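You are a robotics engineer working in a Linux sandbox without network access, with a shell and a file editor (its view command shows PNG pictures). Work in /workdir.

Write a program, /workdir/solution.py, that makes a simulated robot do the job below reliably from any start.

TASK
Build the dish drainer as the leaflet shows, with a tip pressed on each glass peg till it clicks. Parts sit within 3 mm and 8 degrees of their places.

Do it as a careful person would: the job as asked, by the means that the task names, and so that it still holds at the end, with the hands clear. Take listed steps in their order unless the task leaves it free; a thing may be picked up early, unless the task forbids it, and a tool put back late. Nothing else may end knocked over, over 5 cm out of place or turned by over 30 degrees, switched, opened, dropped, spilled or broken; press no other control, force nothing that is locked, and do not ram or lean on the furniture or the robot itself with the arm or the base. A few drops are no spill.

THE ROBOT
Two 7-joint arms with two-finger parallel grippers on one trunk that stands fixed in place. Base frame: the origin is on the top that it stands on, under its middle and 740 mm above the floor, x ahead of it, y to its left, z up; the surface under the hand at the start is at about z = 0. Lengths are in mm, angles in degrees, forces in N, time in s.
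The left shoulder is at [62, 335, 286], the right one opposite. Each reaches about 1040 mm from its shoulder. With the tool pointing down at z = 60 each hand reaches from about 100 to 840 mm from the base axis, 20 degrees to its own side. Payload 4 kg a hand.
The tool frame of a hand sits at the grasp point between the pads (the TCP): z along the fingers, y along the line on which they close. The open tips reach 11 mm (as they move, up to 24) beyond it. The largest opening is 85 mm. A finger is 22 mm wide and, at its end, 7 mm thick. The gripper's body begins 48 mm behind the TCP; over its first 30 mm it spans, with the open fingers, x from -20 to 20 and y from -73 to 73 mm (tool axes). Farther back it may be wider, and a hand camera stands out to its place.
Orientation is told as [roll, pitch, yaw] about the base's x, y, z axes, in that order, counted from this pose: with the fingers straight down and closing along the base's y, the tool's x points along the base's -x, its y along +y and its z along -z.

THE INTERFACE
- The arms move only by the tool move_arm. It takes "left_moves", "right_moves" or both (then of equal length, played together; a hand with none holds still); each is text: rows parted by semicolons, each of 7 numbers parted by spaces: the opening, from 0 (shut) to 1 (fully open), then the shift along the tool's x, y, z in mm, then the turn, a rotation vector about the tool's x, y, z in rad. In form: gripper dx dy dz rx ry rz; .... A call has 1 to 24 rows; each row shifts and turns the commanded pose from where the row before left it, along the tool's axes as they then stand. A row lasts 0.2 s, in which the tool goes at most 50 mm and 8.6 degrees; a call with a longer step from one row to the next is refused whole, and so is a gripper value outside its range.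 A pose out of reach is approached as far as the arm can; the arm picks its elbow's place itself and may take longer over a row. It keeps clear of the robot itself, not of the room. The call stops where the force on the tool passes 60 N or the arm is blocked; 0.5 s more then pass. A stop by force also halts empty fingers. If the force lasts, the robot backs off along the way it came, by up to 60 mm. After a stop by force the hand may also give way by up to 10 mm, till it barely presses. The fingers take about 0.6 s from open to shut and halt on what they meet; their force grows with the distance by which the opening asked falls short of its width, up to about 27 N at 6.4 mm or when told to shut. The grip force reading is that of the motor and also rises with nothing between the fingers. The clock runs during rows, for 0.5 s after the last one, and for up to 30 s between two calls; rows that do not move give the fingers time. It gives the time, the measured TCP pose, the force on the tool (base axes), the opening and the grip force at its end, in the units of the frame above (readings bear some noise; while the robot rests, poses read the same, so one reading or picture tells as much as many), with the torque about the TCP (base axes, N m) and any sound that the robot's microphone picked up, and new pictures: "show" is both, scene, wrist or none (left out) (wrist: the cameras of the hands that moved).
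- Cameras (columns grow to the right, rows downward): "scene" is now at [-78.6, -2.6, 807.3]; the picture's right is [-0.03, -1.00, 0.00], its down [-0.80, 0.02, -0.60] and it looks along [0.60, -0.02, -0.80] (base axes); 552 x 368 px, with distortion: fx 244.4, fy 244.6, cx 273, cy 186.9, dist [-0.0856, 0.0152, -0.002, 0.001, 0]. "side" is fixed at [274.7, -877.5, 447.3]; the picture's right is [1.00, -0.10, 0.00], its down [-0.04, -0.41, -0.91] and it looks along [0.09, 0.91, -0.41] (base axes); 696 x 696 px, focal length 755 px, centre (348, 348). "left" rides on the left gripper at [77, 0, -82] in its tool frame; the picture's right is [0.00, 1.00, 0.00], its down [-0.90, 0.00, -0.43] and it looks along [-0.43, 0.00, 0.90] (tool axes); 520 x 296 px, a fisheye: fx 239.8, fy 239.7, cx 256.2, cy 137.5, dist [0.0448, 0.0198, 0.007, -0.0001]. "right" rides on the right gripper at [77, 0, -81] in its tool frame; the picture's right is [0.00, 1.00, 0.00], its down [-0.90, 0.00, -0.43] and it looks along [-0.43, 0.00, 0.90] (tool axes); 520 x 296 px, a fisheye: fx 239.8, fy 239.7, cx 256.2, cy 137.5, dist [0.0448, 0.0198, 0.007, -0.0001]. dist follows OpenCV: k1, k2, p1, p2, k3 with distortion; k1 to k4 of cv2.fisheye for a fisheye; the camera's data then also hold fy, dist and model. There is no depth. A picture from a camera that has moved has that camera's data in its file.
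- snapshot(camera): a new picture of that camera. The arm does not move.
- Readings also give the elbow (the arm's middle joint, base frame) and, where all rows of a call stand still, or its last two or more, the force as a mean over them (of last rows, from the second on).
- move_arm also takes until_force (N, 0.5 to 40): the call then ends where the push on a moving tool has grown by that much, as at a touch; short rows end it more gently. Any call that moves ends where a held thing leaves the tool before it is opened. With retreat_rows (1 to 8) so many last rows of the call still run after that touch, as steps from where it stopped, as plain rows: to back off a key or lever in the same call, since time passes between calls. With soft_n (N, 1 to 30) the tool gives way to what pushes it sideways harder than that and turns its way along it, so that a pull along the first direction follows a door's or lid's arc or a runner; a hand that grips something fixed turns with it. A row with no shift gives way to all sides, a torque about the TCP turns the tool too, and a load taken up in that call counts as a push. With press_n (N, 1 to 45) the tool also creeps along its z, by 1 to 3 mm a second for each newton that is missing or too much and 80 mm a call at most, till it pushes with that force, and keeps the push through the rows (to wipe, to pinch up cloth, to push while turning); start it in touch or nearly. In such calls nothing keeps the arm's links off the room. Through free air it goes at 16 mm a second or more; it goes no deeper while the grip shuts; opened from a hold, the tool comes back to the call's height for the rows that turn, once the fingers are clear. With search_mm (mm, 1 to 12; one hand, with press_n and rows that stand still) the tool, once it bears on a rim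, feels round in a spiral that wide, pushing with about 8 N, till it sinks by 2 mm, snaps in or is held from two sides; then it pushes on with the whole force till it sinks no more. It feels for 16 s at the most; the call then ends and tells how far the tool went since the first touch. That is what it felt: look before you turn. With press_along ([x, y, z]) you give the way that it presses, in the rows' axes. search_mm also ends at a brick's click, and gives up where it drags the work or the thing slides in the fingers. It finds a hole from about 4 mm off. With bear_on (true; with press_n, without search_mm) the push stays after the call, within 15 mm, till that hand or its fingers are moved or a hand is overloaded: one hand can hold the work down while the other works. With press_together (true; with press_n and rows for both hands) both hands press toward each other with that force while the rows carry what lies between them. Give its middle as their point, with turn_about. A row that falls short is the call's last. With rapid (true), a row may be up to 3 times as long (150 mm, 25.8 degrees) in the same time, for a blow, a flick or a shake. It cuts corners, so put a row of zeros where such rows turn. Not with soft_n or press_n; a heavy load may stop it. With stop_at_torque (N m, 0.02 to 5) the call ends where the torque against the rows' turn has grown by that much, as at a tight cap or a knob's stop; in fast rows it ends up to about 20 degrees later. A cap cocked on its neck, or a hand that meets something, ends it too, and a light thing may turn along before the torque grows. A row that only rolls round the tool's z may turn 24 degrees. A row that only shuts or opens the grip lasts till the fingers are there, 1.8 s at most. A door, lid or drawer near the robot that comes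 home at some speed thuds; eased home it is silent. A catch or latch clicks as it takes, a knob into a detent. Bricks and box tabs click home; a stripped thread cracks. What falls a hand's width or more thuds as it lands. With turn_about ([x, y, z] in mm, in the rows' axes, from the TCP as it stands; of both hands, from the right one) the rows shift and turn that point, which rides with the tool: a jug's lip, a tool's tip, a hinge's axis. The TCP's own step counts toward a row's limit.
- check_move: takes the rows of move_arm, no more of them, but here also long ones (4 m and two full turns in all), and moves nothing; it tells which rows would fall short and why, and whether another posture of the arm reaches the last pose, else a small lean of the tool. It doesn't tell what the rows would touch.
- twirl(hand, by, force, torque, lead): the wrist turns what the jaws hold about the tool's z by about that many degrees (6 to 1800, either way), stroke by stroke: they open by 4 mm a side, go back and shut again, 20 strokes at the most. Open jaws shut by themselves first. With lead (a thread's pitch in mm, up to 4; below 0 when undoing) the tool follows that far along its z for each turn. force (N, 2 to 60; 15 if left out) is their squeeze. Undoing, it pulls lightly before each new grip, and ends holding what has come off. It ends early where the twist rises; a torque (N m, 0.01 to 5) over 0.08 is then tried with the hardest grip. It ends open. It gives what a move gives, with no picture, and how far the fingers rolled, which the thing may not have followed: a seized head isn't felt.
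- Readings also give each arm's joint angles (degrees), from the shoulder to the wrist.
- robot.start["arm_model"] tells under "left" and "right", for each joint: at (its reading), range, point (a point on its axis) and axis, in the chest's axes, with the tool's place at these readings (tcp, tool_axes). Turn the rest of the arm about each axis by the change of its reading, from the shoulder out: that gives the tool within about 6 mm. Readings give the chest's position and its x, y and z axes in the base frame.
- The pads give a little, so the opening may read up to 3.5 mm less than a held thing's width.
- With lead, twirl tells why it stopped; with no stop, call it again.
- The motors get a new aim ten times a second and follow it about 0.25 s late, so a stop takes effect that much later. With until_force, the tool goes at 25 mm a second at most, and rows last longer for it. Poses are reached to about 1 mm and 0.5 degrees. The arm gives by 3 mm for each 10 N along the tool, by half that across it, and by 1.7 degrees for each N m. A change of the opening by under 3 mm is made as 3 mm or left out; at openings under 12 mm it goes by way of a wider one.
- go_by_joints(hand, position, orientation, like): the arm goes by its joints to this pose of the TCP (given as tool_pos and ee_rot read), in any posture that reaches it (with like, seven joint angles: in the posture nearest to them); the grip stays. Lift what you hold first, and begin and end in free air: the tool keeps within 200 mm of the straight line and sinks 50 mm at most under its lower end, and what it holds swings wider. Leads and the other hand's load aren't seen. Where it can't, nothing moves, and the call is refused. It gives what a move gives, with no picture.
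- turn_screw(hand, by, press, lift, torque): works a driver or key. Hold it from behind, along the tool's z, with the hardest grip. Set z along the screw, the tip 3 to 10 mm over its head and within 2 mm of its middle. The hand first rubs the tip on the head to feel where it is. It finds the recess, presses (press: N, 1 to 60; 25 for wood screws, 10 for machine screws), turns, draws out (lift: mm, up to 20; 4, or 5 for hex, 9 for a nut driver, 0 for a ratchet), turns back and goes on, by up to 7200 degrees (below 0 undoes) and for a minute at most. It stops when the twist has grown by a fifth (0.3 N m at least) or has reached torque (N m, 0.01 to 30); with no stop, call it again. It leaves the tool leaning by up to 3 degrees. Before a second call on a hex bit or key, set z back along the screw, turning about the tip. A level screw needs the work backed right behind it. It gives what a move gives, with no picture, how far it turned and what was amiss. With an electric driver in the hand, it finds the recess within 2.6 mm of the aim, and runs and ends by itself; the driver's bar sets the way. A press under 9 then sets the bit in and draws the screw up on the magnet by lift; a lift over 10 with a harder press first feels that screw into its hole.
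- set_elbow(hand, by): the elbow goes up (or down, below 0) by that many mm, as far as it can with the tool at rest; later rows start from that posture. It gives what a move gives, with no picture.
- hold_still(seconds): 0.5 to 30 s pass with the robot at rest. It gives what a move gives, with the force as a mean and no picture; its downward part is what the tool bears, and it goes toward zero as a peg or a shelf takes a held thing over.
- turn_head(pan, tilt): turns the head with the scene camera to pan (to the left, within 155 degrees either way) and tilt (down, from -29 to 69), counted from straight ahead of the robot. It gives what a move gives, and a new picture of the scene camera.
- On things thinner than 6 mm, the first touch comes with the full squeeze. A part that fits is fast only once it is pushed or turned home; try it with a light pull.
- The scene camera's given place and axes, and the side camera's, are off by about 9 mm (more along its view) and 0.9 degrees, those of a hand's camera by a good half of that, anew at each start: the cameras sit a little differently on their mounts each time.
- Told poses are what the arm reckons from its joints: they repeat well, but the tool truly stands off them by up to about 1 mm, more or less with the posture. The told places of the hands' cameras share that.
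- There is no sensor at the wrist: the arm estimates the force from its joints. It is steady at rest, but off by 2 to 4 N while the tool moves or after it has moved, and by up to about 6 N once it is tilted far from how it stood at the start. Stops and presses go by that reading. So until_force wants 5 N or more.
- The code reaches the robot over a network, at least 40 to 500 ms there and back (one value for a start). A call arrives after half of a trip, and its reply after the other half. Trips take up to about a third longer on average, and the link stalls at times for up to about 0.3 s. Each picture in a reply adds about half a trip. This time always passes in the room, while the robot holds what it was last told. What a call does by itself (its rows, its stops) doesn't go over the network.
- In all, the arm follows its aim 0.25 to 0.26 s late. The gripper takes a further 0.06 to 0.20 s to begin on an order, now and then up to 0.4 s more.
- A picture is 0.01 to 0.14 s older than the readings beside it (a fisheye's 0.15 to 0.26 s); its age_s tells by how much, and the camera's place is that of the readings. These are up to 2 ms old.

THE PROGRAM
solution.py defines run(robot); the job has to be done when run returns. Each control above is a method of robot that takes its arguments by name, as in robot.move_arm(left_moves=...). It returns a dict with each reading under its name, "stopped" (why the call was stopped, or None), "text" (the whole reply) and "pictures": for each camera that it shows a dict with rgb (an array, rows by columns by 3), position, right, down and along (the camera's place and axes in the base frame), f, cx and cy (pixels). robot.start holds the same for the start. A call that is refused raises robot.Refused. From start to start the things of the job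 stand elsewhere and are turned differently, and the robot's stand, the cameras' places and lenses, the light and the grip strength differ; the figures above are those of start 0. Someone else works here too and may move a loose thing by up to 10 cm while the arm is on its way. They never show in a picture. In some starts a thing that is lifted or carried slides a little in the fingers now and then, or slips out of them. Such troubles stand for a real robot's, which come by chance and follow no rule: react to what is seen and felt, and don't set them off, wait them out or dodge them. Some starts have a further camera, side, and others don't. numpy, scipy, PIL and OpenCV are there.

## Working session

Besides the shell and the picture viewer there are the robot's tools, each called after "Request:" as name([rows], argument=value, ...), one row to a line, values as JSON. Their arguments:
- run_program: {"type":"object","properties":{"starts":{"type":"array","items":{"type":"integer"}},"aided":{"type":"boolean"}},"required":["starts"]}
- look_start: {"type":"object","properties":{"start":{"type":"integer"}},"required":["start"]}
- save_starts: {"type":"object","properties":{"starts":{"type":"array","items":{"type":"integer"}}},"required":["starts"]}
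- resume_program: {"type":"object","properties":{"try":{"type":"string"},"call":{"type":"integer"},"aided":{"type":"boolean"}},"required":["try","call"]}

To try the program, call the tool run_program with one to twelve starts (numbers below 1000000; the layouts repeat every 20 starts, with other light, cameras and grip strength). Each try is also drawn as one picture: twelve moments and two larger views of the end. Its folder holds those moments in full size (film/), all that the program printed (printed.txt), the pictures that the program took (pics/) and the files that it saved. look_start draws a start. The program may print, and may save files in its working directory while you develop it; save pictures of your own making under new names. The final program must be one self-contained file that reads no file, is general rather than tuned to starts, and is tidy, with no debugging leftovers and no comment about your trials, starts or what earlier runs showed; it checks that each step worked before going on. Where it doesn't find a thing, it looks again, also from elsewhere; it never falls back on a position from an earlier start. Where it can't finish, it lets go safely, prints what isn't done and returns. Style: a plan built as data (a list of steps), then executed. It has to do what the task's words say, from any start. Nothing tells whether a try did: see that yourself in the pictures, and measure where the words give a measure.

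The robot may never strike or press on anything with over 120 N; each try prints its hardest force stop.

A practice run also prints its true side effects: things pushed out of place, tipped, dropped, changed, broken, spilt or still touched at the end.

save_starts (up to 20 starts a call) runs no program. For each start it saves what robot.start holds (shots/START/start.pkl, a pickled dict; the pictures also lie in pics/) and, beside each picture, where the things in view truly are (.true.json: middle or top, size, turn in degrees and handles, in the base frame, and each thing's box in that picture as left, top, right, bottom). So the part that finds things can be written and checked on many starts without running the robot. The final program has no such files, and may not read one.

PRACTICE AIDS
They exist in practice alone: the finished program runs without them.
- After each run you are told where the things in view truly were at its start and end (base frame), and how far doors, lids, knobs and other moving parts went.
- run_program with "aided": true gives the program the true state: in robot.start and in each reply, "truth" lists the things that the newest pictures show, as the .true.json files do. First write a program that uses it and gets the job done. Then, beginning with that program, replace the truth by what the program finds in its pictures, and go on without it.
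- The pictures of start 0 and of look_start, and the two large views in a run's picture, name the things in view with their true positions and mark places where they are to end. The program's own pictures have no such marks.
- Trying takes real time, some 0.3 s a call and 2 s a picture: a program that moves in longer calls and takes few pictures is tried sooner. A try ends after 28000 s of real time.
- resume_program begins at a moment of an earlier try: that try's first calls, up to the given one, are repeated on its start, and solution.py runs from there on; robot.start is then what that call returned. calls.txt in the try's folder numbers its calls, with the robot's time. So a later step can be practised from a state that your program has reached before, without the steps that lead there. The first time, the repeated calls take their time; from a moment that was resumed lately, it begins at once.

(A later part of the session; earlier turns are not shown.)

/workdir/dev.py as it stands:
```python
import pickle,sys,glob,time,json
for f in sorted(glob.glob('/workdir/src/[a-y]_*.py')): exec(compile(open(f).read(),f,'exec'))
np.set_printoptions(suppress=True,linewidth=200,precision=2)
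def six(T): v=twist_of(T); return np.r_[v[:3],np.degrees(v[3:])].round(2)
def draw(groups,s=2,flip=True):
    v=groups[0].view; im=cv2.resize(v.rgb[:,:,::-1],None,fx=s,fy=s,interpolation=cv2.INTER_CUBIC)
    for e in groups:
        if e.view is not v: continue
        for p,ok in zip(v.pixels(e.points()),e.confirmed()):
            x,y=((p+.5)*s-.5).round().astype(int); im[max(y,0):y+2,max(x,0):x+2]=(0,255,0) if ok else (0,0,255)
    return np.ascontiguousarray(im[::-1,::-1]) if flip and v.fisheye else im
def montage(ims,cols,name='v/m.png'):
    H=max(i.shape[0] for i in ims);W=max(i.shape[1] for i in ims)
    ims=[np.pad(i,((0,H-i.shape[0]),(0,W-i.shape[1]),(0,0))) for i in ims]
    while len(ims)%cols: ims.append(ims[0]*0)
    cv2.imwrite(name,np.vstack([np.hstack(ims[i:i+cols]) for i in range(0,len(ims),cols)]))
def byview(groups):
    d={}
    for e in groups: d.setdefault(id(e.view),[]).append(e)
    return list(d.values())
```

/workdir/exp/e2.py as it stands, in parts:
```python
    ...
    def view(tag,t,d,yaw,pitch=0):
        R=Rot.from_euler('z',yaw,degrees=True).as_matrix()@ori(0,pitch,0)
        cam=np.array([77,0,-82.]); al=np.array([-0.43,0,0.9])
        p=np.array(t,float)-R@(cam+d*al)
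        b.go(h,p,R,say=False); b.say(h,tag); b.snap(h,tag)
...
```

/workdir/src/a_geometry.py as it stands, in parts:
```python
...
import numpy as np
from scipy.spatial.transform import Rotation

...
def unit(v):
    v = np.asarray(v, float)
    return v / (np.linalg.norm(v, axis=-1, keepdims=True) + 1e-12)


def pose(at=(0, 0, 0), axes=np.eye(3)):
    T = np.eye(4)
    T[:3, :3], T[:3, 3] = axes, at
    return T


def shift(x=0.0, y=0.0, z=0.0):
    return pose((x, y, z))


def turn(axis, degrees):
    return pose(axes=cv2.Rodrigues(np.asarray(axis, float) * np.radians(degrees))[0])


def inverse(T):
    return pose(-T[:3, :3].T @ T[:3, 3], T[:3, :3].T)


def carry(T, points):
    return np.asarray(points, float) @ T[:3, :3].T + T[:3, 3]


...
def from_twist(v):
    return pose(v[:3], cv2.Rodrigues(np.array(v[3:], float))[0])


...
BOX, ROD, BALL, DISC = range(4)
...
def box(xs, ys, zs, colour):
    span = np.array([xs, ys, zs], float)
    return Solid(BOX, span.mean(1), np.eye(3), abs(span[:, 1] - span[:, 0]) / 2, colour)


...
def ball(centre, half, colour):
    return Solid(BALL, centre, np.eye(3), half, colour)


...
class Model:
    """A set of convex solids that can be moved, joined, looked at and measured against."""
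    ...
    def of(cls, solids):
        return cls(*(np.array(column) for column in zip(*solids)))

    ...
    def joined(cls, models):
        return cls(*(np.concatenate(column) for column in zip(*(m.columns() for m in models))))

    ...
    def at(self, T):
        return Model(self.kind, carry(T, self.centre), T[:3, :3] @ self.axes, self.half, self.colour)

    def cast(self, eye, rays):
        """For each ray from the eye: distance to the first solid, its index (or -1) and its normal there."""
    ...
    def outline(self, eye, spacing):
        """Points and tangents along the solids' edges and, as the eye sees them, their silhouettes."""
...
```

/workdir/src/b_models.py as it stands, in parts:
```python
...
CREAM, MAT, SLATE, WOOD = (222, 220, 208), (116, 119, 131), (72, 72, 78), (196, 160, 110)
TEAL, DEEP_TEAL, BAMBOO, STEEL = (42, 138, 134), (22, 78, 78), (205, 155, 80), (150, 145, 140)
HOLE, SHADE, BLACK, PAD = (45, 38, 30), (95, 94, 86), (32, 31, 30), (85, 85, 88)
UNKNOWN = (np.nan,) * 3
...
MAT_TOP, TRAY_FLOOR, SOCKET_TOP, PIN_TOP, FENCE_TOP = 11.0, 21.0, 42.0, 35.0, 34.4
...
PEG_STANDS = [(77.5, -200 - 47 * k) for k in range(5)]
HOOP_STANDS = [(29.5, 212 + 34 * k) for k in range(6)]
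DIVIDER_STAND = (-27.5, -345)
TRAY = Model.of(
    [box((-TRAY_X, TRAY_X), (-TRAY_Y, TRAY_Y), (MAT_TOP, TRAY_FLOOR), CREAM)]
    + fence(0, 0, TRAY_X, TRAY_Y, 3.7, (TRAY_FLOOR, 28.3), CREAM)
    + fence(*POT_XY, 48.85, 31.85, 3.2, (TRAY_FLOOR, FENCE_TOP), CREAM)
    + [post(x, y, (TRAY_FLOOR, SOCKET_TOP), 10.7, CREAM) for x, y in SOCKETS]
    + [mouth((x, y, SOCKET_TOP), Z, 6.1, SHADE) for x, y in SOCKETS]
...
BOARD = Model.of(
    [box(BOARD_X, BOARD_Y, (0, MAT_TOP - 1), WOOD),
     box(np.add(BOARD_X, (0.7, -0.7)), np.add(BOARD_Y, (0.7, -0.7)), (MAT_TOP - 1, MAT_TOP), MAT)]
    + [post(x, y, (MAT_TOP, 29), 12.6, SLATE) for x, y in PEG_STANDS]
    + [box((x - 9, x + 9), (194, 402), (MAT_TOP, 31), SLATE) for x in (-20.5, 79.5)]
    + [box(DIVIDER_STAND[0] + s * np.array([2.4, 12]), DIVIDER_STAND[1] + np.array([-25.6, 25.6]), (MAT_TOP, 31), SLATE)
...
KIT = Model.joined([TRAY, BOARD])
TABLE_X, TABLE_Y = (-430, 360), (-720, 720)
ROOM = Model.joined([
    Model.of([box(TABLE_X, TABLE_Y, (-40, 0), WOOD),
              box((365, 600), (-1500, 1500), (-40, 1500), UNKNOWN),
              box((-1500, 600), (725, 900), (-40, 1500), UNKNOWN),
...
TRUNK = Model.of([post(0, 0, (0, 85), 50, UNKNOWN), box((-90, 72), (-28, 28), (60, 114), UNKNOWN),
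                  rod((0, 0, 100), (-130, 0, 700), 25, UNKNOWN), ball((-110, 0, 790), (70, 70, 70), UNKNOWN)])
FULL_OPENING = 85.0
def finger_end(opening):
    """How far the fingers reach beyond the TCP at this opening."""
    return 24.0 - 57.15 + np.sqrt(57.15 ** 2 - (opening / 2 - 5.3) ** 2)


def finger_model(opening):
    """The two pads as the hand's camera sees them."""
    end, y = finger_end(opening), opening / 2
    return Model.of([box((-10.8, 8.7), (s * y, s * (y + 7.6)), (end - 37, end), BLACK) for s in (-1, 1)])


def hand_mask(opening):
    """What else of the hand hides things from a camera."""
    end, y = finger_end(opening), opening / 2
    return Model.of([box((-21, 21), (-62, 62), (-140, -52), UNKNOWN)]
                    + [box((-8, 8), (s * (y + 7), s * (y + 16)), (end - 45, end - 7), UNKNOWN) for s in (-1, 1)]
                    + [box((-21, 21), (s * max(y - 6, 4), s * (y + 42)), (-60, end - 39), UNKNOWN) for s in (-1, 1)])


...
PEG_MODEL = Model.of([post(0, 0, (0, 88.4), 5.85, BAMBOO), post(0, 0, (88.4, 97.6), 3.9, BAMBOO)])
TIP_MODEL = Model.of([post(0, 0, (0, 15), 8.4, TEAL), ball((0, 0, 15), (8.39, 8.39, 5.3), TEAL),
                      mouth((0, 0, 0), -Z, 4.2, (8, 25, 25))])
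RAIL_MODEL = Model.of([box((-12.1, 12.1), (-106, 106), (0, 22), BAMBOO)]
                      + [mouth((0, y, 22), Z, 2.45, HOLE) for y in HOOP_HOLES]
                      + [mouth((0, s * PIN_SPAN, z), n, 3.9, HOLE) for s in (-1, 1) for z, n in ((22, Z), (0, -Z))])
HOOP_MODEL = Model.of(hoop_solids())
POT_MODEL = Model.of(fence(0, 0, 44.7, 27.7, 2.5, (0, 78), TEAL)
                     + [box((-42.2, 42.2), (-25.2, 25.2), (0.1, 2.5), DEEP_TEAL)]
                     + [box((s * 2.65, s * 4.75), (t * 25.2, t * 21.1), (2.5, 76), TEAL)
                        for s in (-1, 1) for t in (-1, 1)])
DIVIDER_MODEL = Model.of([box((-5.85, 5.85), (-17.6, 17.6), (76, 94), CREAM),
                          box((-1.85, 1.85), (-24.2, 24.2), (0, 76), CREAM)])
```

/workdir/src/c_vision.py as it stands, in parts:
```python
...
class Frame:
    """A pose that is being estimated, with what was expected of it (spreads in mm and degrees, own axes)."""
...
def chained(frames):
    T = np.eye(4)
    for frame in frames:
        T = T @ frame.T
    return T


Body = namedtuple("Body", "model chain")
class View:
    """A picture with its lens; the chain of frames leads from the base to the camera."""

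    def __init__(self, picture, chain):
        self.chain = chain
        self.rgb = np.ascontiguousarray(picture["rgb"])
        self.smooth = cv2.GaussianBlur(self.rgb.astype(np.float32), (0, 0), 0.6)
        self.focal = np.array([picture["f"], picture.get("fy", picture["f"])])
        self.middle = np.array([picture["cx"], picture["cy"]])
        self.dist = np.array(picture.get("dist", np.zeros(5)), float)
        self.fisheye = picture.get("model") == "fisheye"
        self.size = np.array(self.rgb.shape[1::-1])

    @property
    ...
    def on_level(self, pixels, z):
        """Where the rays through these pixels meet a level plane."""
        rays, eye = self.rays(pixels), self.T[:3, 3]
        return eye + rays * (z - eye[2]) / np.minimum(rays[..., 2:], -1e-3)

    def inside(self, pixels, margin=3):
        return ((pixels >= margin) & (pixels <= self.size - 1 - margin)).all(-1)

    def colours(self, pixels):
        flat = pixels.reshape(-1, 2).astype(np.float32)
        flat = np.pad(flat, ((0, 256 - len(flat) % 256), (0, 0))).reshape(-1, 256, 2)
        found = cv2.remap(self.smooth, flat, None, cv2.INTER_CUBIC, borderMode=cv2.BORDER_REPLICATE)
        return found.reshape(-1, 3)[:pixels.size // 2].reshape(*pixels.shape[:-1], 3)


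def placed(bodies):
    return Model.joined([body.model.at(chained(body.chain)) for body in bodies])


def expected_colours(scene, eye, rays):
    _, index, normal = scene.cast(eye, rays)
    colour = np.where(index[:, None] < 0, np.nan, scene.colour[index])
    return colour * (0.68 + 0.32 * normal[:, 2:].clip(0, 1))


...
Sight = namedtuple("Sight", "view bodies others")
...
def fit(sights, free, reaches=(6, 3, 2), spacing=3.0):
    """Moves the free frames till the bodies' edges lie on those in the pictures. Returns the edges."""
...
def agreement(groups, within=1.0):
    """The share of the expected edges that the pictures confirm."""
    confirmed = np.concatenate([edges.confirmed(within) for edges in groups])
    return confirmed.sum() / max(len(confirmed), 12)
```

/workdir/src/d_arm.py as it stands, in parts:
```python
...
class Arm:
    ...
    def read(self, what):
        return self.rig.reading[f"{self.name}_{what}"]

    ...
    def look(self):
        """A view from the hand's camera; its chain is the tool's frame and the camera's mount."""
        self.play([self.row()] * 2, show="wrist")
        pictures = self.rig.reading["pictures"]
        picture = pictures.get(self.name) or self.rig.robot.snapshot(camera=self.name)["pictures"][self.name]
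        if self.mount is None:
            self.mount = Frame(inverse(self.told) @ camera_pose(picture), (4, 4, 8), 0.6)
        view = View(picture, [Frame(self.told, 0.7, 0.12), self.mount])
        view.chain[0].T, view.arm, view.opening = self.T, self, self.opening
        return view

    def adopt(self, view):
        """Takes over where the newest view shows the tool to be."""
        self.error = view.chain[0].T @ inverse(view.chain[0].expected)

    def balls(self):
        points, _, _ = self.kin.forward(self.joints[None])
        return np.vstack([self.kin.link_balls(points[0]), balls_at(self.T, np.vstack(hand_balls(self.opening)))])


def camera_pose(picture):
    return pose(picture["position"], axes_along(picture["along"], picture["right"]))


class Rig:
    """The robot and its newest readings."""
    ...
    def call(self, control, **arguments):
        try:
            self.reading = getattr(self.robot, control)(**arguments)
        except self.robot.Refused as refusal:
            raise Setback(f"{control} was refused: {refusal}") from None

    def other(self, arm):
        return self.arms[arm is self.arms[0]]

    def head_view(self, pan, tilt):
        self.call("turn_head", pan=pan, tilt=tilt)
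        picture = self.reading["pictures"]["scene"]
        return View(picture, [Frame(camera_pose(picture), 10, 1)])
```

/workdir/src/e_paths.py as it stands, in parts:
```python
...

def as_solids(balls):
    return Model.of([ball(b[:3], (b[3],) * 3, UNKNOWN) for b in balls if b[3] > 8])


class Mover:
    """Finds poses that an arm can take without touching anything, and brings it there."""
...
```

View /workdir/v/m.png

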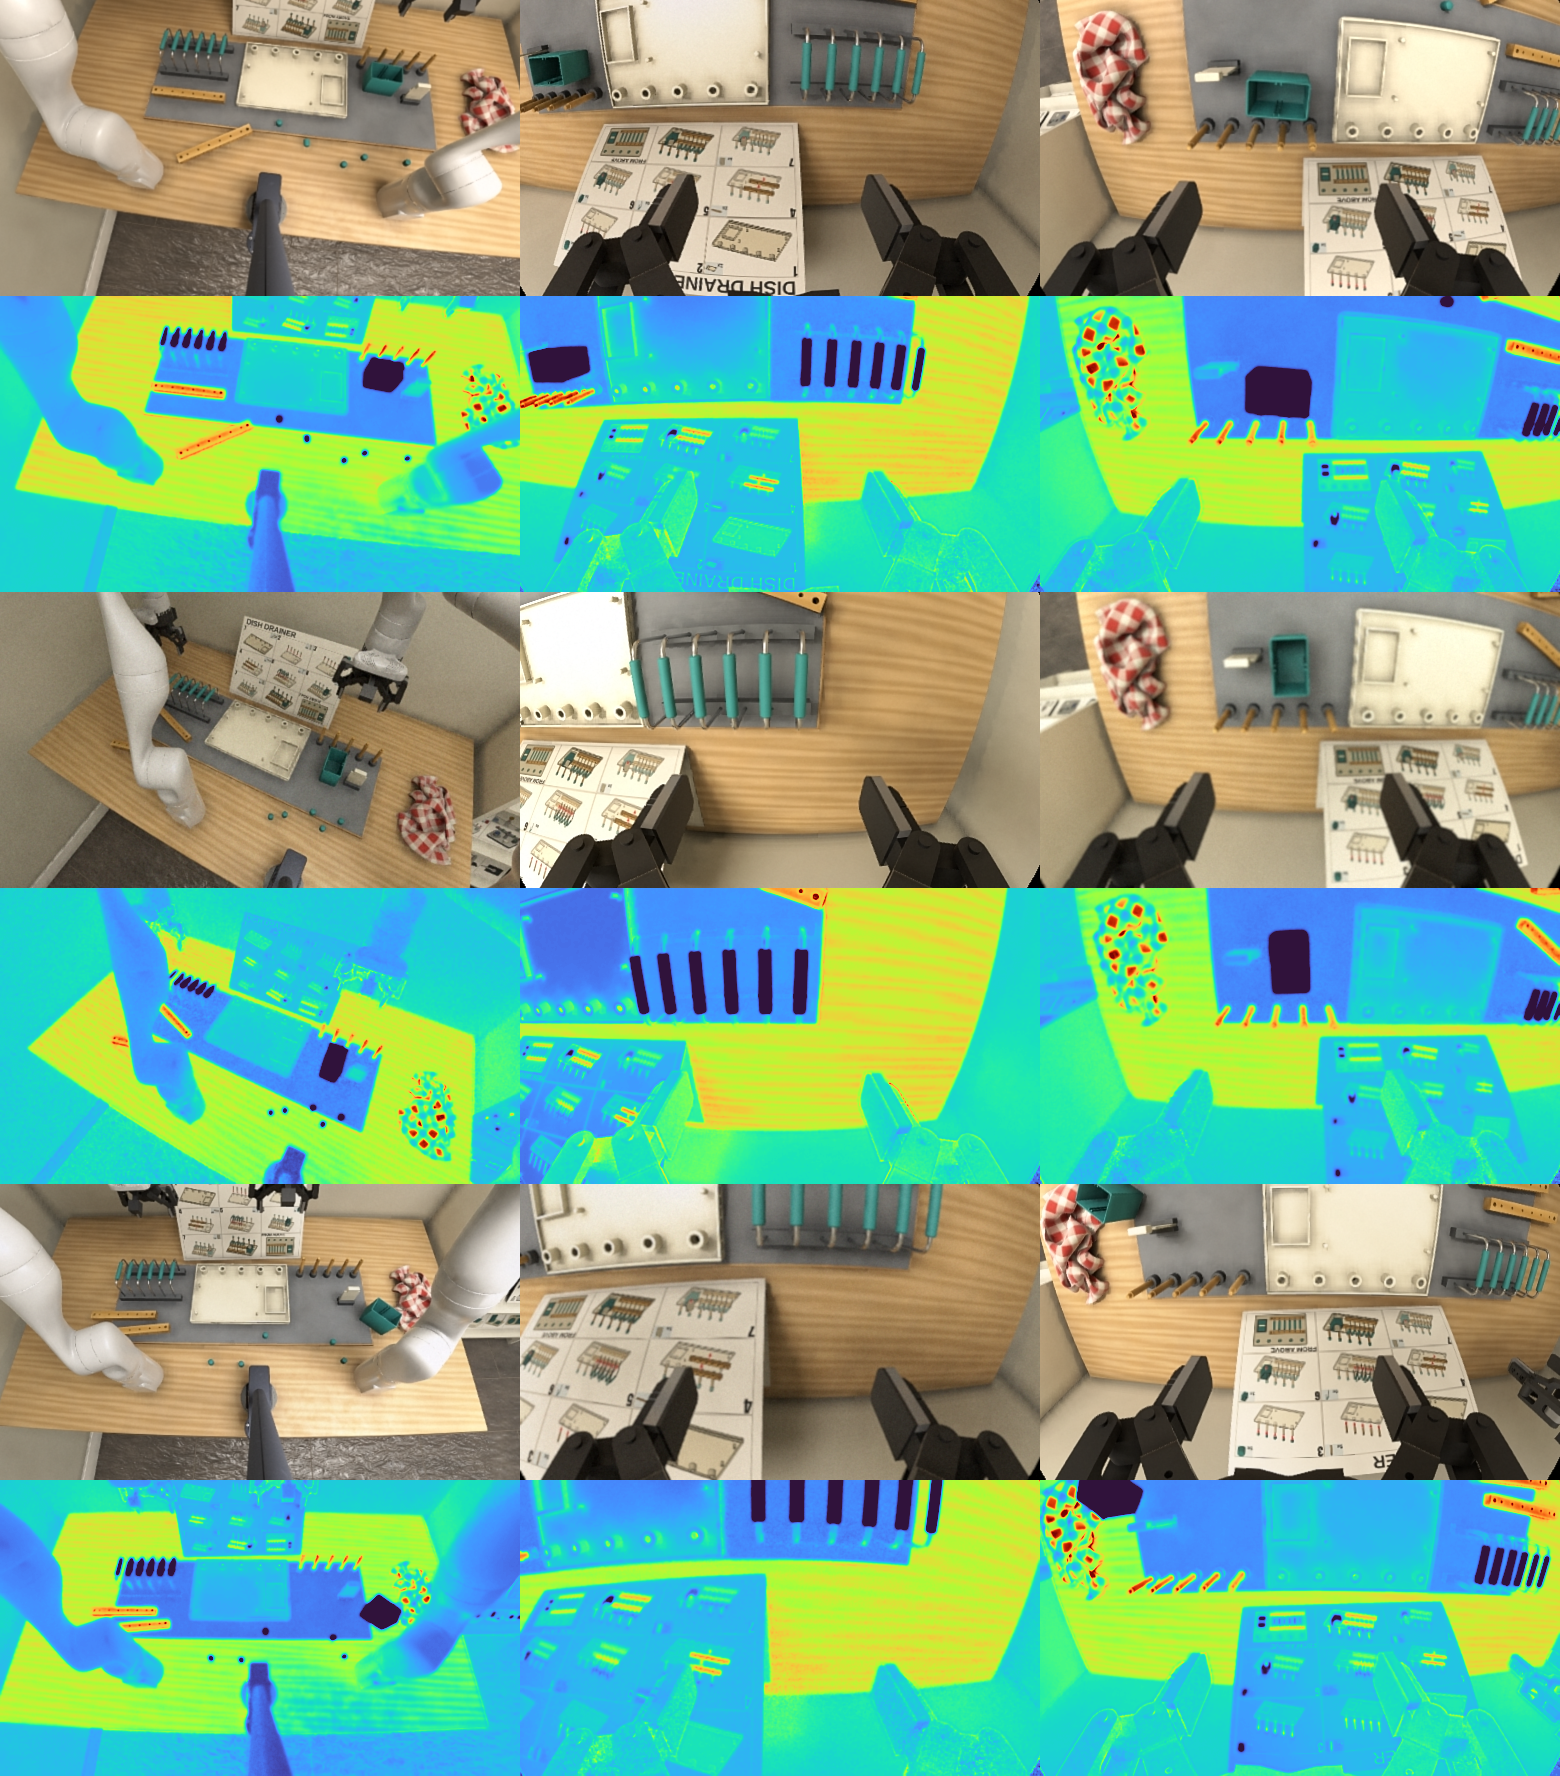

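```bash
cd /workdir; git init -q 2>/dev/null; mv src/e_paths.py src/f_paths.py; cat > src/b_parts.py <<'EOF'
# ---------------------------------------------------------------- how each part can lie and be held

# T: the tool in the part's frame; play: degrees by which the part may stand askew about the tool's x.
Grasp = namedtuple("Grasp", "T width opening cost play")
STEEP = (0, 15, -15, 30, -30, 45, -45)
SLANTED = (45, -45, 55, -55)
OVERTURNED = (135, -135)


def pinches(point, closing, width, spare, pasts, tilts=STEEP, sides=(0,), approach=-Z, cost=0.0, play=0.4):
    """Grasps with this point between the pads, the fingers' ends so far past it and their middle beside it."""
    grasps = []
    for tilt, past, side in itertools.product(tilts, pasts, sides):
        z = carry(turn(closing, tilt), approach)
        T = pose(point, np.column_stack([np.cross(closing, z), closing, z])) @ shift(side, 0, past - finger_end(width))
        price = cost + 0.02 * min(abs(tilt), 60) + 0.02 * abs(side) + 0.5 * (1 - (past + 1) / (max(pasts) + 1))
        grasps.append(Grasp(T, width, min(width + spare, FULL_OPENING), price, play))
    return grasps


def thinned(points, cell):
    return points[np.unique(np.round(points / cell), axis=0, return_index=True)[1]]


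class Kind:
    """A sort of part. Its rests are the ways it can lie, the handiest first; it may be set down in the first few."""

    def __init__(self, name, count, model, colour, turns, rests, handy, grasps):
        self.name, self.count, self.model, self.colour = name, count, model, colour
        self.symmetries = [turn(Z, 360 * k / turns) for k in range(turns)]
        self.round = turns > 2
        self.hull = thinned(np.vstack([model.outline(1e4 * eye, 5e-4)[0] for eye in (*np.eye(3), *-np.eye(3))]), 1.5)
        self.middle = (self.hull.min(0) + self.hull.max(0)) / 2
        self.size = np.linalg.norm(np.ptp(self.hull, axis=0))
        self.skin = np.pad(thinned(self.hull, 14), ((0, 0), (0, 1)), constant_values=3)
        self.rests = [rest @ shift(*-self.middle) for rest in rests]
        self.handy = self.rests[:handy]
        self.grasps = sorted(grasps, key=lambda grasp: grasp.cost)


UPRIGHT, UPSIDE_DOWN = np.eye(4), turn(Y, 180)

PEG = Kind("glass peg", 5, PEG_MODEL, BAMBOO, 12, [UPRIGHT, turn(Y, 90)], 2,
           pinches((0, 0, 70), Y, 11.7, 16, (28, 20, 12), tilts=(0, 15, -15, 30, -30))
           + pinches((0, 0, 65), Y, 11.7, 16, (3,), tilts=SLANTED, sides=(-8, 8)))
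TIP = Kind("peg tip", 5, TIP_MODEL, TEAL, 12, [UPRIGHT, turn(Y, 90), UPSIDE_DOWN], 2,
           pinches((0, 0, 8), Y, 16.8, 14, (5.5, 3, 1), tilts=(0, 15, -15, 30, -30))
           + pinches((0, 0, 8), Y, 16.8, 14, (4.5, 2.5), tilts=SLANTED, sides=(-6.5, 6.5))
           + pinches((0, 0, 7), Y, 16.8, 14, (4,), tilts=OVERTURNED, sides=(0, -4, 4))
           + pinches((0, 0, 8), Y, 16.8, 6, (4.5,), tilts=(0,), cost=0.8)
           + pinches((0, 0, 8), Y, 16.8, 6, (4.5,), tilts=SLANTED, sides=(-6.5, 6.5), cost=0.8))
RAIL = Kind("bamboo rail", 2, RAIL_MODEL, BAMBOO, 2, [UPRIGHT, turn(X, 90), turn(Y, 90), UPSIDE_DOWN], 2,
            [grasp for y in (-15, 15, 45, -45, 75, -75)
             for grasp in pinches((0, y, 12), X, 24.2, 10, (7, 3, 0), cost=0.01 * abs(y + 15))]
            + [grasp for closing, approach, width in ((X, Z, 24.2), (Z, X, 22), (-Z, X, 22)) for y in (-55, 55)
               for grasp in pinches((0, y, 11), closing, width, 14, (2,), SLANTED, approach=approach, cost=1)])
HOOP = Kind("plate hoop", 6, HOOP_MODEL, TEAL, 2, [UPRIGHT, turn(X, 90)], 0,
            pinches((0, 0, 92), Y, 12, 8, (8, 5), tilts=(0, 15, -15, 30, -30), play=2.5)
            + [grasp for x in (-50, 50) for grasp in
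               pinches((x, 0, 68), X, 4.6, 14, (2,), tilts=SLANTED, sides=(-8.5, 8.5), cost=1)])
POT = Kind("cutlery pot", 1, POT_MODEL, TEAL, 2, [UPRIGHT, turn(X, 90), turn(Y, 90), UPSIDE_DOWN], 3,
           pinches((0, 0, 64), Y, 55.4, 16, (12, 5), tilts=STEEP + OVERTURNED)
           + [grasp for s in (-1, 1) for grasp in pinches((s * 43.45, 0, 70), X, 2.5, 16, (8, 4), cost=1.2)])
DIVIDER = Kind("pot divider", 1, DIVIDER_MODEL, CREAM, 2, [UPRIGHT, turn(Y, 90)], 0,
               pinches((0, 0, 86), X, 11.7, 14, (7, 4), tilts=(0, 15, -15, 30, -30))
               + pinches((0, 0, 86), Y, 35.2, 12, (3,), tilts=STEEP + SLANTED, sides=(0, -8, 8), cost=1))
KINDS = [PEG, TIP, RAIL, HOOP, POT, DIVIDER]
EOF
cat > src/e_scene.py <<'EOF'
# ---------------------------------------------------------------- what is where

SKY = np.array([0, 0, 1e5])
CLOSE = 230.0


def hinged(T, about, mm, degrees):
    """A chain of frames for a pose, whose first frame is free about another pose."""
    return [Frame(about, mm, degrees), Frame(inverse(about) @ T)]


def ground_under(points, solids):
    return SKY[2] - solids.cast(SKY, unit(points * (1, 1, 0) - SKY))[0] * -unit(points * (1, 1, 0) - SKY)[:, 2]


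def settled(kind, T, solids):
    """The pose in which a part comes to lie on the solids, leaning if it must."""
    points, middle = carry(T, kind.hull), carry(T, kind.middle)
    need = ground_under(points, solids).clip(0, 130) - points[:, 2]
    plane = np.column_stack([np.ones(len(points)), (points - middle)[:, :2]])
    lean = (-0.3, 0.3) if kind.size > 50 else (0, 0)
    lift, a, b = linprog([1, 0, 0], -plane, -need, bounds=[(None, None), lean, lean]).x
    return shift(z=lift) @ shift(*middle) @ from_twist([0, 0, 0, b, -a, 0]) @ shift(*-middle) @ T


def level_grid(xs, ys, z, step):
    return np.stack(np.meshgrid(np.arange(*xs, step), np.arange(*ys, step), [z], indexing="ij"), -1)[:, :, 0] * 1.0


def match_kit(view, hiding, step=6):
    """The kit's rough pose from its look from above, and how well that matches."""
    def signs(rgb):
        rgb = rgb + 8.0
        return np.float32(np.stack([2 * np.log(rgb[..., 2] / rgb[..., 0]).clip(-0.7, 0.3),
                                    np.log(rgb.mean(-1)).clip(4.3, 6)], -1))

    spots = level_grid((-210, 150), (-460, 460), TRAY_FLOOR, step)
    pattern = signs(expected_colours(Model.joined([KIT, TABLE]), SKY, unit(spots - SKY).reshape(-1, 3)))
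    pattern = ((pattern - pattern.mean(0)) / pattern.std(0)).reshape(*spots.shape[:2], 2)
    area, eye = level_grid((-300, 1000), (-1000, 1000), TRAY_FLOOR, step), view.T[:3, 3]
    pixels = view.pixels(area)
    shown = view.inside(pixels) & (hiding.cast(eye, unit(area - eye).reshape(-1, 3))[1] < 0).reshape(area.shape[:2])
    seen = signs(view.colours(pixels))
    seen = np.float32((seen - seen[shown].mean(0)) / seen[shown].std(0) * shown[..., None])
    found = []
    for yaw in range(-45, 46, 3):
        cells = np.float32((carry(turn(Z, yaw), area) - area[0, 0]) / step)
        scores = cv2.matchTemplate(cv2.remap(seen, cells[..., 1], cells[..., 0], cv2.INTER_LINEAR), pattern, cv2.TM_CCORR)
        place = area[np.unravel_index(scores.argmax(), scores.shape)] - spots[0, 0]
        found.append((scores.max(), turn(Z, yaw) @ shift(*place)))
    return max(found, key=lambda pair: pair[0])[1]


class Part:
    """One part. Its chain ends in its pose, and the first frame tells how freely that may be set right."""

    def __init__(self, kind, chain, seen_from=np.inf, standing=False):
        self.kind, self.chain, self.seen_from, self.standing = kind, chain, seen_from, standing
        self.slot = None

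    @classmethod
    def lying(cls, kind, T, seen_from):
        lean = 4 if kind.size > 50 else 1.5
        return cls(kind, hinged(T, shift(*carry(T, kind.middle)), (8, 8, lean * 0.7), (lean, lean, 15)), seen_from)

    @classmethod
    def upright(cls, kind, T, mm, degrees):
        return cls(kind, hinged(T, T, mm, degrees), standing=True)

    @property
    def T(self):
        return chained(self.chain)

    @property
    def middle(self):
        return carry(self.T, self.kind.middle)

    @property
    def body(self):
        return Body(self.kind.model, self.chain)


class Scene:
    """The kit, the parts, and whatever else was seen on the table."""

    def __init__(self, rig):
        self.rig, self.kit, self.parts = rig, None, []
        self.clutter = np.zeros((0, 4))

    def loose(self, kind=None):
        return [part for part in self.parts if part.slot is None and kind in (None, part.kind)]

    def stock_stands(self):
        """The parts that come in holders, till the pictures say otherwise."""
        for kind, places, mm, degrees in ((PEG, PEG_STANDS, (0.7, 0.7, 0.15), (2, 2, 0.1)),
                                          (HOOP, HOOP_STANDS, (0.5, 0.5, 0.15), (2.5, 0.3, 0.5)),
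                                          (DIVIDER, [DIVIDER_STAND], (0.6, 1.5, 0.15), (0.4, 2, 1.5))):
            self.parts += [Part.upright(kind, self.kit.T @ shift(*xy, MAT_TOP), mm, degrees) for xy in places]

    def supports(self, without=()):
        """What a part can lie on."""
        return Model.joined([KIT.at(self.kit.T), TABLE.at(self.kit.T)] + [
            part.kind.model.at(part.T) for part in self.parts if part.slot and part not in without])

    def obstacles(self, without=(), apart_from=None):
        return Model.joined(
            [KIT.at(self.kit.T), TABLE.at(self.kit.T), ROOM.at(self.kit.T), TRUNK]
            + ([as_solids(self.clutter)] if len(self.clutter) else [])
            + [arm.kin.column() for arm in self.rig.arms if arm is not apart_from]
            + [part.kind.model.at(part.T) for part in self.parts if part not in without])

    def sight(self, view, bodies):
        """These bodies in a view, with all else that it shows."""
        others = [Body(model, [self.kit]) for model in (TRAY, BOARD, TABLE, ROOM)] + [Body(TRUNK, [])]
        others += [part.body for part in self.parts] + view.robot
        return Sight(view, bodies, [other for other in others if not any(
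            other.model is body.model and other.chain[-1:] == body.chain[-1:] for body in bodies)])

    def refine(self, part, views, reaches=(5, 3, 2)):
        return fit([self.sight(view, [part.body]) for view in views], part.chain[:1], reaches, 2.0)

    def support(self, view, body, colour):
        """Of the body's pixels in this colour: the share that the view could show, and the share of those it does."""
        model, eye = body.model.at(chained(body.chain)), view.T[:3, 3]
        corners = view.pixels(model.outline(eye, 0.05)[0])
        pixels = np.stack(np.meshgrid(*np.linspace(corners.min(0), corners.max(0), 48).T), -1).reshape(-1, 2)
        rays = view.rays(pixels)
        distance, index, _ = model.cast(eye, rays)
        own = (index >= 0) & (model.colour[index] == colour).all(1)
        free = own & view.inside(pixels, 1)
        free[free] = placed(self.sight(view, [body]).others).cast(eye, rays[free])[0] > distance[free]
        column, row = np.round(pixels[free]).astype(int).T
        return free.sum() / max(own.sum(), 1), view.mask(colour)[row, column].sum() / max(free.sum(), 1)

    def update(self, view):
        """Checks the loose parts against a view, and looks for parts where it shows more than is known."""
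        eye, confirmed = view.T[:3, 3], []
        for part in self.loose():
            distance = np.linalg.norm(part.middle - eye)
            if not view.inside(view.pixels(part.middle), -60) or distance > max(2.2 * part.seen_from, 420):
                continue
            visible, shown = self.support(view, part.body, part.kind.colour)
            closer = visible > 0.6 and distance < 0.8 * part.seen_from
            if (visible > 0.4 and shown < 0.4) or (closer and not part.standing):
                self.parts.remove(part)
            elif visible > 0.4:
                confirmed.append(part)
                if closer and distance < 1.5 * CLOSE:
                    self.refine(part, [view])
                    part.seen_from = distance
        for part in self.discover(view, confirmed):
            rivals = [other for other in self.loose(part.kind) if other not in confirmed and other is not part]
            if sum(other.kind is part.kind for other in self.parts) > part.kind.count:
                self.parts.remove(min(rivals, key=lambda other: np.linalg.norm(other.middle - part.middle)))
            confirmed.append(part)

    def open_ground(self, view):
        """The pixels that should show the bare table, board or tray, and those of the tray."""
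        sight, eye = self.sight(view, []), view.T[:3, 3]
        pixels = np.stack(np.meshgrid(*(np.arange(0.5, n, 2) for n in view.size)), -1)
        scene = placed(sight.others)
        index = np.concatenate([scene.cast(eye, rays)[1] for rays in np.array_split(view.rays(pixels).reshape(-1, 3), 8)])
        index = cv2.resize(np.int32(index.reshape(pixels.shape[:2])), tuple(view.size), interpolation=cv2.INTER_NEAREST)
        ground, tray = (np.uint8((index >= 0) & (index < n)) for n in (len(KIT.kind) + 1, len(TRAY.kind)))
        return cv2.erode(ground, np.ones((5, 5))) > 0, cv2.dilate(tray, np.ones((7, 7))) > 0

    def discover(self, view, confirmed):
        """Yields the parts that explain the view's stray patches of colour."""
        def wanted(colour):
            return [kind for kind in KINDS if kind.colour == colour and kind.count > sum(
                part.kind is kind and (part.slot is not None or part in confirmed) for part in self.parts)
                + sum(arm.load is not None and arm.load.kind is kind for arm in self.rig.arms)]

        ground, tray = self.open_ground(view)
        for colour in (TEAL, BAMBOO, CREAM):
            evidence = np.float32(np.where(view.mask(colour), 1, -1) * (ground & ~tray if colour == CREAM else ground))
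            for _ in range(12):
                count, labels, stats, centres = cv2.connectedComponentsWithStats(np.uint8(evidence > 0))
                if count < 2 or not wanted(colour):
                    break
                scale = np.linalg.norm(view.on_level(centres[1:], 20) - view.T[:3, 3], axis=1) / view.focal[0]
                areas = stats[1:, 4] * scale ** 2 * (stats[1:, 4] >= 4)
                if areas.max() < (60 if colour == TEAL else 300):
                    break
                patch = labels == 1 + areas.argmax()
                part, covered = self.explain(view, evidence, patch, areas.max(), wanted(colour))
                evidence[covered] = 0
                if part:
                    self.parts.append(part)
                    yield part

    def explain(self, view, evidence, patch, area, kinds):
        """The part that best accounts for a patch, or None, and the pixels that this deals with."""
        matcher, supports = Matcher(view, evidence, patch), self.supports()
        guesses = [guess for kind in kinds if area < 0.8 * kind.size ** 2 + 900
                   for rest in kind.rests for guess in matcher.guesses(kind, rest, supports)]
        guesses.sort(key=lambda guess: -guess[0])
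        best = (0, None, patch)
        for score, kind, T in guesses[:6]:
            if score < max(0.55 * guesses[0][0], 0.2 * patch.sum()):
                break
            part = Part.lying(kind, settled(kind, T, supports), np.linalg.norm(T[:3, 3] - view.T[:3, 3]))
            edges = self.refine(part, [view], (6, 4, 2, 2))
            covered = matcher.silhouette(kind, part.T)
            visible, shown = self.support(view, part.body, kind.colour)
            hits = edges[0].confirmed()
            merit = evidence[covered].sum() * (0.2 + hits.sum() / max(len(hits), 8)) * (len(hits) + 8) ** 0.15
            if merit > best[0] and visible > 0.3 and shown > 0.55 and (covered & patch).any():
                part.seen_from /= min(visible + 0.2, 1)
                best = (merit, part, cv2.dilate(np.uint8(covered), np.ones((5, 5))) > 0)
        return best[1:]

    def note_clutter(self, view):
        """Things that are no part of the kit, told by their red, become obstacles."""
        row, column = np.nonzero(view.mask(RED) & self.open_ground(view)[0])
        if len(row):
            spots = thinned(np.vstack([self.clutter[:, :3], view.on_level(np.column_stack([column, row]), 18)]), 25)
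            self.clutter = np.pad(spots, ((0, 0), (0, 1)), constant_values=22)


class Matcher:
    """Slides a part's silhouette over a patch of colour."""

    def __init__(self, view, evidence, patch):
        self.view, self.eye = view, view.T[:3, 3]
        row, column = np.nonzero(patch)
        self.centre = np.array([column.mean(), row.mean()])
        self.stride = max(1, int(np.sqrt(patch.sum()) / 14))
        self.span = max(np.ptp(row), np.ptp(column)) // (2 * self.stride) + 3
        self.evidence = cv2.blur(evidence, (self.stride, self.stride))

    def window(self, centre, radius):
        steps = self.stride * np.arange(-radius, radius + 1)
        return np.float32(np.stack(np.meshgrid(centre[0] + steps, centre[1] + steps), -1))

    def coloured(self, kind, T, rays):
        index = kind.model.at(T).cast(self.eye, rays.reshape(-1, 3))[1]
        alike = abs(unit(kind.model.colour) - unit(kind.colour)).sum(1) < 0.3
        return ((index >= 0) & (alike[index] | (kind.model.kind[index] == DISC))).reshape(rays.shape[:-1])

    def silhouette(self, kind, T):
        corners = self.view.pixels(carry(T, kind.hull))
        (left, top), (right, bottom) = np.int32([corners.min(0), corners.max(0) + 2]).clip(0, self.view.size)
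        covered = np.zeros(self.evidence.shape, bool)
        pixels = np.stack(np.meshgrid(np.arange(left, right), np.arange(top, bottom)), -1)
        covered[top:bottom, left:right] = self.coloured(kind, T, self.view.rays(pixels))
        return covered

    def guesses(self, kind, rest, supports):
        """The best places for a part that lies this way, as score, kind and pose."""
        tinted = kind.model.centre[(kind.model.colour == kind.colour).all(1)].mean(0)
        height = carry(rest, tinted)[2] - carry(rest, kind.hull)[:, 2].min()
        level = height + MAT_TOP
        for _ in range(2):
            level = height + np.clip(ground_under(self.view.on_level(self.centre[None], level), supports)[0], 0, 45)
        spot = self.view.on_level(self.centre, level)
        on_axis = abs(rest[2, 2]) > 0.9
        yaws = np.arange(0, 1 if on_axis and kind.round else 180 if on_axis else 360, 10 if kind.size > 50 else 30)
        radius = int(0.6 * kind.size * self.view.focal[0] / np.linalg.norm(spot - self.eye) / self.stride) + 1
        if radius > 6 * self.span + 8:
            return []
        rays = self.view.rays(self.window(self.centre, radius))
        area = cv2.remap(self.evidence, self.window(self.centre, radius + self.span), None, cv2.INTER_LINEAR)
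        found = []
        for yaw in yaws:
            T = turn(Z, yaw) @ rest @ shift(*kind.middle - tinted)
            T = pose(spot - carry(T, tinted) + T[:3, 3], T[:3, :3])
            scores = cv2.matchTemplate(area, np.float32(self.coloured(kind, T, rays)), cv2.TM_CCORR)
            slid = (np.array(np.unravel_index(scores.argmax(), scores.shape))[::-1] - self.span) * self.stride
            found.append((scores.max() * self.stride ** 2, kind,
                          shift(*self.view.on_level(self.centre + slid, level) - spot) @ T))
        best = max(range(len(found)), key=lambda k: found[k][0])
        return [found[best]] + ([] if on_axis else [found[(best + len(found) // 2) % len(found)]])
EOF
python3 - <<'EOF'
s=open('src/a_geometry.py').read()
s=s.replace("from scipy.spatial.transform","from scipy.optimize import linprog\nfrom scipy.spatial.transform")
s+='''

def as_solids(balls):
    return Model.of([ball(b[:3], (b[3],) * 3, UNKNOWN) for b in balls if b[3] > 8])
'''
open('src/a_geometry.py','w').write(s)
s=open('src/f_paths.py').read()
s=s.replace('''def as_solids(balls):
    return Model.of([ball(b[:3], (b[3],) * 3, UNKNOWN) for b in balls if b[3] > 8])


''','')
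open('src/f_paths.py','w').write(s)
s=open('src/b_models.py').read()
s=s.replace("HOLE, SHADE, BLACK, PAD = (45, 38, 30), (95, 94, 86), (32, 31, 30), (85, 85, 88)","HOLE, SHADE, BLACK, RED = (45, 38, 30), (95, 94, 86), (32, 31, 30), (170, 50, 45)")
s=s.replace("""ROOM = Model.joined([
    Model.of([box(TABLE_X, TABLE_Y, (-40, 0), WOOD),
              box((365""","""TABLE = Model.of([box(TABLE_X, TABLE_Y, (-40, 0), WOOD)])
ROOM = Model.joined([
    Model.of([box((365""")
open('src/b_models.py','w').write(s)
s=open('src/c_vision.py').read()
s=s.replace('''    """A picture with its lens; the chain of frames leads from the base to the camera."""

    def __init__(self, picture, chain):
        self.chain = chain
''','''    """A picture with its lens. The chain leads from the base to the camera; robot: the bodies of it in view."""

    def __init__(self, picture, chain, robot):
        self.chain, self.robot = chain, robot
''')
s=s.replace('''def placed(bodies):''','''    def mask(self, colour):
        """The pixels that have one of the telling colours."""
        red, green, blue = np.log(self.smooth + 6).transpose(2, 0, 1)
        if colour == TEAL:
            return green - red > 0.17
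        if colour == RED:
            return red - green > 0.55
        if colour == CREAM:
            return (red - blue < 0.36) & (green > np.median(green) + 0.12)
        wooden = (red - blue > 0.4) & (red - green < 0.4)
        usual = np.clip(np.median((green - blue)[wooden]), 0.3, 0.44) if wooden.any() else 0.37
        return (green - blue > usual + 0.125) & (red - green < 0.45) & (red > green)


def placed(bodies):''').replace("3)\n\n\n    def mask","3)\n\n    def mask")
open('src/c_vision.py','w').write(s)
s=open('src/d_arm.py').read()
s=s.replace('''        view = View(picture, [Frame(self.told, 0.7, 0.12), self.mount])
        view.chain[0].T, view.arm, view.opening = self.T, self, self.opening
        return view
''','''        tool = Frame(self.T, 0.4, 0.08)
        robot = [Body(finger_model(self.opening), [tool]), Body(hand_mask(self.opening), [tool]),
                 Body(Model.joined([self.kin.column(), self.rig.other(self).solids()]), [])]
        if self.load:
            robot.append(Body(self.load.kind.model, [tool] + self.load.chain))
        return View(picture, [tool, self.mount], robot)
''')
s=s.replace('''    def adopt(self, view):
        """Takes over where the newest view shows the tool to be."""
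        self.error = view.chain[0].T @ inverse(view.chain[0].expected)

''','''    def adopt(self, view):
        """Takes over where the newest view shows the tool to be."""
        self.error = view.chain[0].T @ inverse(self.told)

''')
s=s.replace('''

def camera_pose(picture):''','''
    def solids(self):
        return Model.joined([as_solids(self.balls()), self.kin.column()])


def camera_pose(picture):''')
s=s.replace('''    def head_view(self, pan, tilt):
        self.call("turn_head", pan=pan, tilt=tilt)
        picture = self.reading["pictures"]["scene"]
        return View(picture, [Frame(camera_pose(picture), 10, 1)])''','''    def head_view(self, pan, tilt):
        self.call("turn_head", pan=pan, tilt=tilt)
        picture = self.reading["pictures"]["scene"]
        return View(picture, [Frame(camera_pose(picture), 12, 1.5)], [Body(arm.solids(), []) for arm in self.arms])''')
open('src/d_arm.py','w').write(s)
EOF
cat >> dev.py <<'EOF'
class FR:
    class Refused(Exception): pass
def fake(s):
    r=FR(); r.start=pickle.load(open(f'shots/{s}/start.pkl','rb')); return Rig(r)
def truth(s):
    return list({(t['name'],tuple(t['centre'])):t for f in glob.glob(f'shots/{s}/pics/*.true.json') for t in json.load(open(f))['things']}.values())
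def paint(view,bodies,s=2,flip=True):
    im=cv2.resize(view.rgb[:,:,::-1],None,fx=s,fy=s,interpolation=cv2.INTER_CUBIC); eye=view.T[:3,3]
    for b in bodies:
        m=b.model.at(chained(b.chain)); P=m.outline(eye,.6/s/view.focal[0]*2)[0]
        P=P[m.cast(eye,unit(P-eye))[0]>np.linalg.norm(P-eye,axis=1)-.5]; px=view.pixels(P); px=((px[view.inside(px,0)]+.5)*s-.5).round().astype(int)
        im[px[:,1],px[:,0]]=(255,0,255)
    return np.ascontiguousarray(im[::-1,::-1]) if flip and view.fisheye else im
def desc(p):
    T=p.T; return f"{p.kind.name.split()[-1]}{p.middle.round(1).tolist()} tilt{np.degrees(np.arccos(T[2,2].clip(-1,1))):.0f} yaw{np.degrees(np.arctan2(T[1,1],T[0,1]))-90:.0f} d{p.seen_from:.0f}"
EOF
cat > t6.py <<'EOF'
exec(open('dev.py').read())
ims=[]
for s in eval(sys.argv[1]):
    rig=fake(s); T=truth(s); pg=[t for t in T if t['name']=='glass peg']
    kit0=shift(pg[0]['centre'][0]-77.5,max(t['centre'][1] for t in pg)+200)
    p=rig.reading['pictures']['scene']; v=View(p,[Frame(camera_pose(p),12,1.5)],[Body(a.solids(),[]) for a in rig.arms])
    t=time.time(); sc=Scene(rig); sc.kit=Frame(match_kit(v,placed(v.robot)),(30,30,.5),(.05,.05,3)); t0=time.time()-t
    G=fit([sc.sight(v,[Body(TRAY,[sc.kit]),Body(BOARD,[sc.kit])])],[sc.kit,v.chain[0]],(6,4,2),2)
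    print(s,six(inverse(kit0)@sc.kit.T),round(agreement(G),2),round(t0,1))
    sc.kit=Frame(kit0); v.chain[0].T=v.chain[0].expected.copy()
    G=fit([sc.sight(v,[Body(TRAY,[sc.kit]),Body(BOARD,[sc.kit])])],[v.chain[0]],(10,8,6,4,2),2)
    sc.stock_stands(); t=time.time(); sc.note_clutter(v); sc.update(v); print('   ',round(time.time()-t,1),len(sc.clutter),sum(p.standing for p in sc.parts),'; '.join(desc(p) for p in sc.parts if not p.standing))
    print('    T',' '.join(f"{t['name'].split()[-1]}{[int(x) for x in t['centre']]}y{t['yaw']:.0f}t{t['tilt']}" for t in T if t['name'] not in('plate hoop','glass peg','pot divider')))
    ims.append(paint(v,[p.body for p in sc.parts])[150:650])
montage(ims,2)
EOF
python3 t6.py "range(8)"
```

```text
0 [-22.2   -3.58  -0.     0.    -0.     0.59] 0.86 1.9
    6.3 25 6 pot[373.1, -246.6, 47.7] tilt174 yaw-6 d878; tip[251.1, -373.4, 19.4] tilt90 yaw-238 d932; tip[161.4, -298.6, 8.4] tilt90 yaw-5 d882; tip[240.4, -426.6, 10.1] tilt0 yaw0 d964; tip[184.0, -71.1, 10.1] tilt0 yaw0 d847; tip[187.8, -109.9, 10.1] tilt0 yaw0 d852; rail[182.0, 146.7, 11.9] tilt91 yaw-5 d840; rail[294.8, 306.9, 23.3] tilt93 yaw-179 d916; divider[133.2, -80.9, 47.0] tilt1 yaw-1 d834
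    T rail[180, 143, 11]y85t0 rail[292, 308, 22]y-90t0 pot[372, -249, 50]y-94t0 tip[239, -427, 8]y2t90
1 [-27.78  -6.45   0.02   0.    -0.     0.14] 0.8 1.9
    6.3 31 11 pot[398.1, -289.7, 47.6] tilt178 yaw86 d889; tip[240.2, -9.3, 21.1] tilt0 yaw0 d828; tip[194.5, -90.9, 10.1] tilt0 yaw0 d829; rail[157.8, 155.6, 17.6] tilt88 yaw30 d809; rail[293.5, 257.3, 24.5] tilt86 yaw1 d869
    T rail[156, 157, 17]y-59t5 rail[292, 258, 22]y-90t0 pot[396, -291, 50]y-5t0 tip[237, -10, 21]y53t0
2 [-17.89   0.6   -0.05   0.    -0.01  -0.3 ] 0.8 2.0
    6.7 19 10 pot[300.4, -222.3, 47.3] tilt177 yaw86 d855; tip[199.0, -227.9, 19.4] tilt90 yaw-42 d875; tip[175.4, -188.9, 19.4] tilt90 yaw-51 d859; tip[197.4, 78.7, 19.4] tilt90 yaw21 d847; tip[194.7, -13.7, 19.4] tilt90 yaw-184 d849; tip[138.2, -257.3, 10.1] tilt0 yaw0 d889; rail[244.3, 307.8, 24.3] tilt92 yaw-179 d916; rail[104.0, 198.8, 18.8] tilt5 yaw78 d863
    T rail[100, 199, 18]y-12t4 rail[242, 308, 22]y-90t0 pot[295, -221, 50]y177t0 tip[192, -14, 21]y66t0
3 [-19.31 -17.27  -0.03   0.    -0.    -0.85] 0.86 1.8
    7.9 22 9 pot[373.5, -7.6, 46.8] tilt179 yaw0 d854; tip[230.0, -85.3, 21.1] tilt0 yaw0 d873; tip[219.9, 0.2, 21.1] tilt0 yaw0 d861; tip[190.7, -43.9, 10.1] tilt0 yaw0 d865; rail[147.8, 638.2, 12.4] tilt90 yaw12 d1533; peg[259.2, 480.8, 59.7] tilt1 yaw-0 d979
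    T rail[153, 609, 11]y-76t0 rail[296, 571, 22]y-109t0 pot[369, -9, 50]y92t0 tip[227, -86, 21]y-97t0
4 [-33.22  -1.1   -0.01   0.    -0.    -0.14] 0.86 1.7
    5.1 45 11 pot[360.0, -174.1, 47.9] tilt175 yaw-1 d845; tip[234.1, -57.0, 21.1] tilt0 yaw0 d838; rail[156.5, 235.2, 18.1] tilt4 yaw81 d851; rail[294.2, 356.8, 23.3] tilt92 yaw-180 d922; divider[-34.0, -185.7, 4.3] tilt87 yaw82 d823
    T rail[153, 235, 18]y171t4 rail[292, 358, 22]y-90t0 pot[358, -175, 50]y-90t0 tip[157, -240, 10]y-157t0
5 [-22.97   4.41   0.01   0.    -0.     0.79] 0.81 1.7
    6.4 30 11 pot[362.7, -275.3, 47.0] tilt178 yaw-1 d870; tip[201.5, -415.6, 10.1] tilt0 yaw0 d934; tip[203.1, -324.6, 10.1] tilt0 yaw0 d897; tip[200.9, -95.3, 15.9] tilt90 yaw1 d829; tip[144.9, -25.2, 10.1] tilt0 yaw0 d816; rail[142.8, 185.0, 18.6] tilt93 yaw-105 d826; rail[293.7, 257.3, 24.6] tilt88 yaw0 d879
    T rail[141, 185, 18]y166t4 rail[292, 258, 22]y-90t0 pot[358, -275, 50]y-90t0 tip[199, -97, 8]y-90t90
6 [-23.82   7.03   0.     0.    -0.     0.14] 0.83 1.7
    5.1 32 12 pot[359.2, -173.6, 48.9] tilt177 yaw-1 d839; tip[237.9, 96.9, 21.1] tilt0 yaw-0 d841; tip[194.1, -22.3, 10.1] tilt0 yaw-0 d830; rail[294.5, 357.2, 23.3] tilt94 yaw-180 d928; rail[185.5, 304.7, 19.7] tilt81 yaw-30 d874
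    T rail[185, 303, 18]y-117t7 rail[292, 358, 22]y-90t0 pot[358, -175, 50]y-90t0 tip[235, 96, 21]y-32t0
7 [-26.37  -5.56  -0.03   0.    -0.     0.2 ] 0.83 2.3
    5.6 14 8 pot[245.4, -381.4, 41.9] tilt170 yaw54 d885; tip[190.0, -20.2, 21.1] tilt0 yaw0 d837; tip[170.0, -228.3, 21.1] tilt0 yaw0 d864; tip[102.1, 52.1, 10.1] tilt0 yaw-0 d826; tip[106.4, 143.6, 10.1] tilt0 yaw-0 d836; rail[249.5, 433.7, 21.8] tilt0 yaw1 d959; rail[196.8, 396.7, 24.1] tilt89 yaw6 d1042
    T rail[196, 384, 22]y-84t0 rail[247, 433, 22]y-89t0 pot[240, -378, 47]y-35t9 tip[104, 143, 10]y-47t0
```

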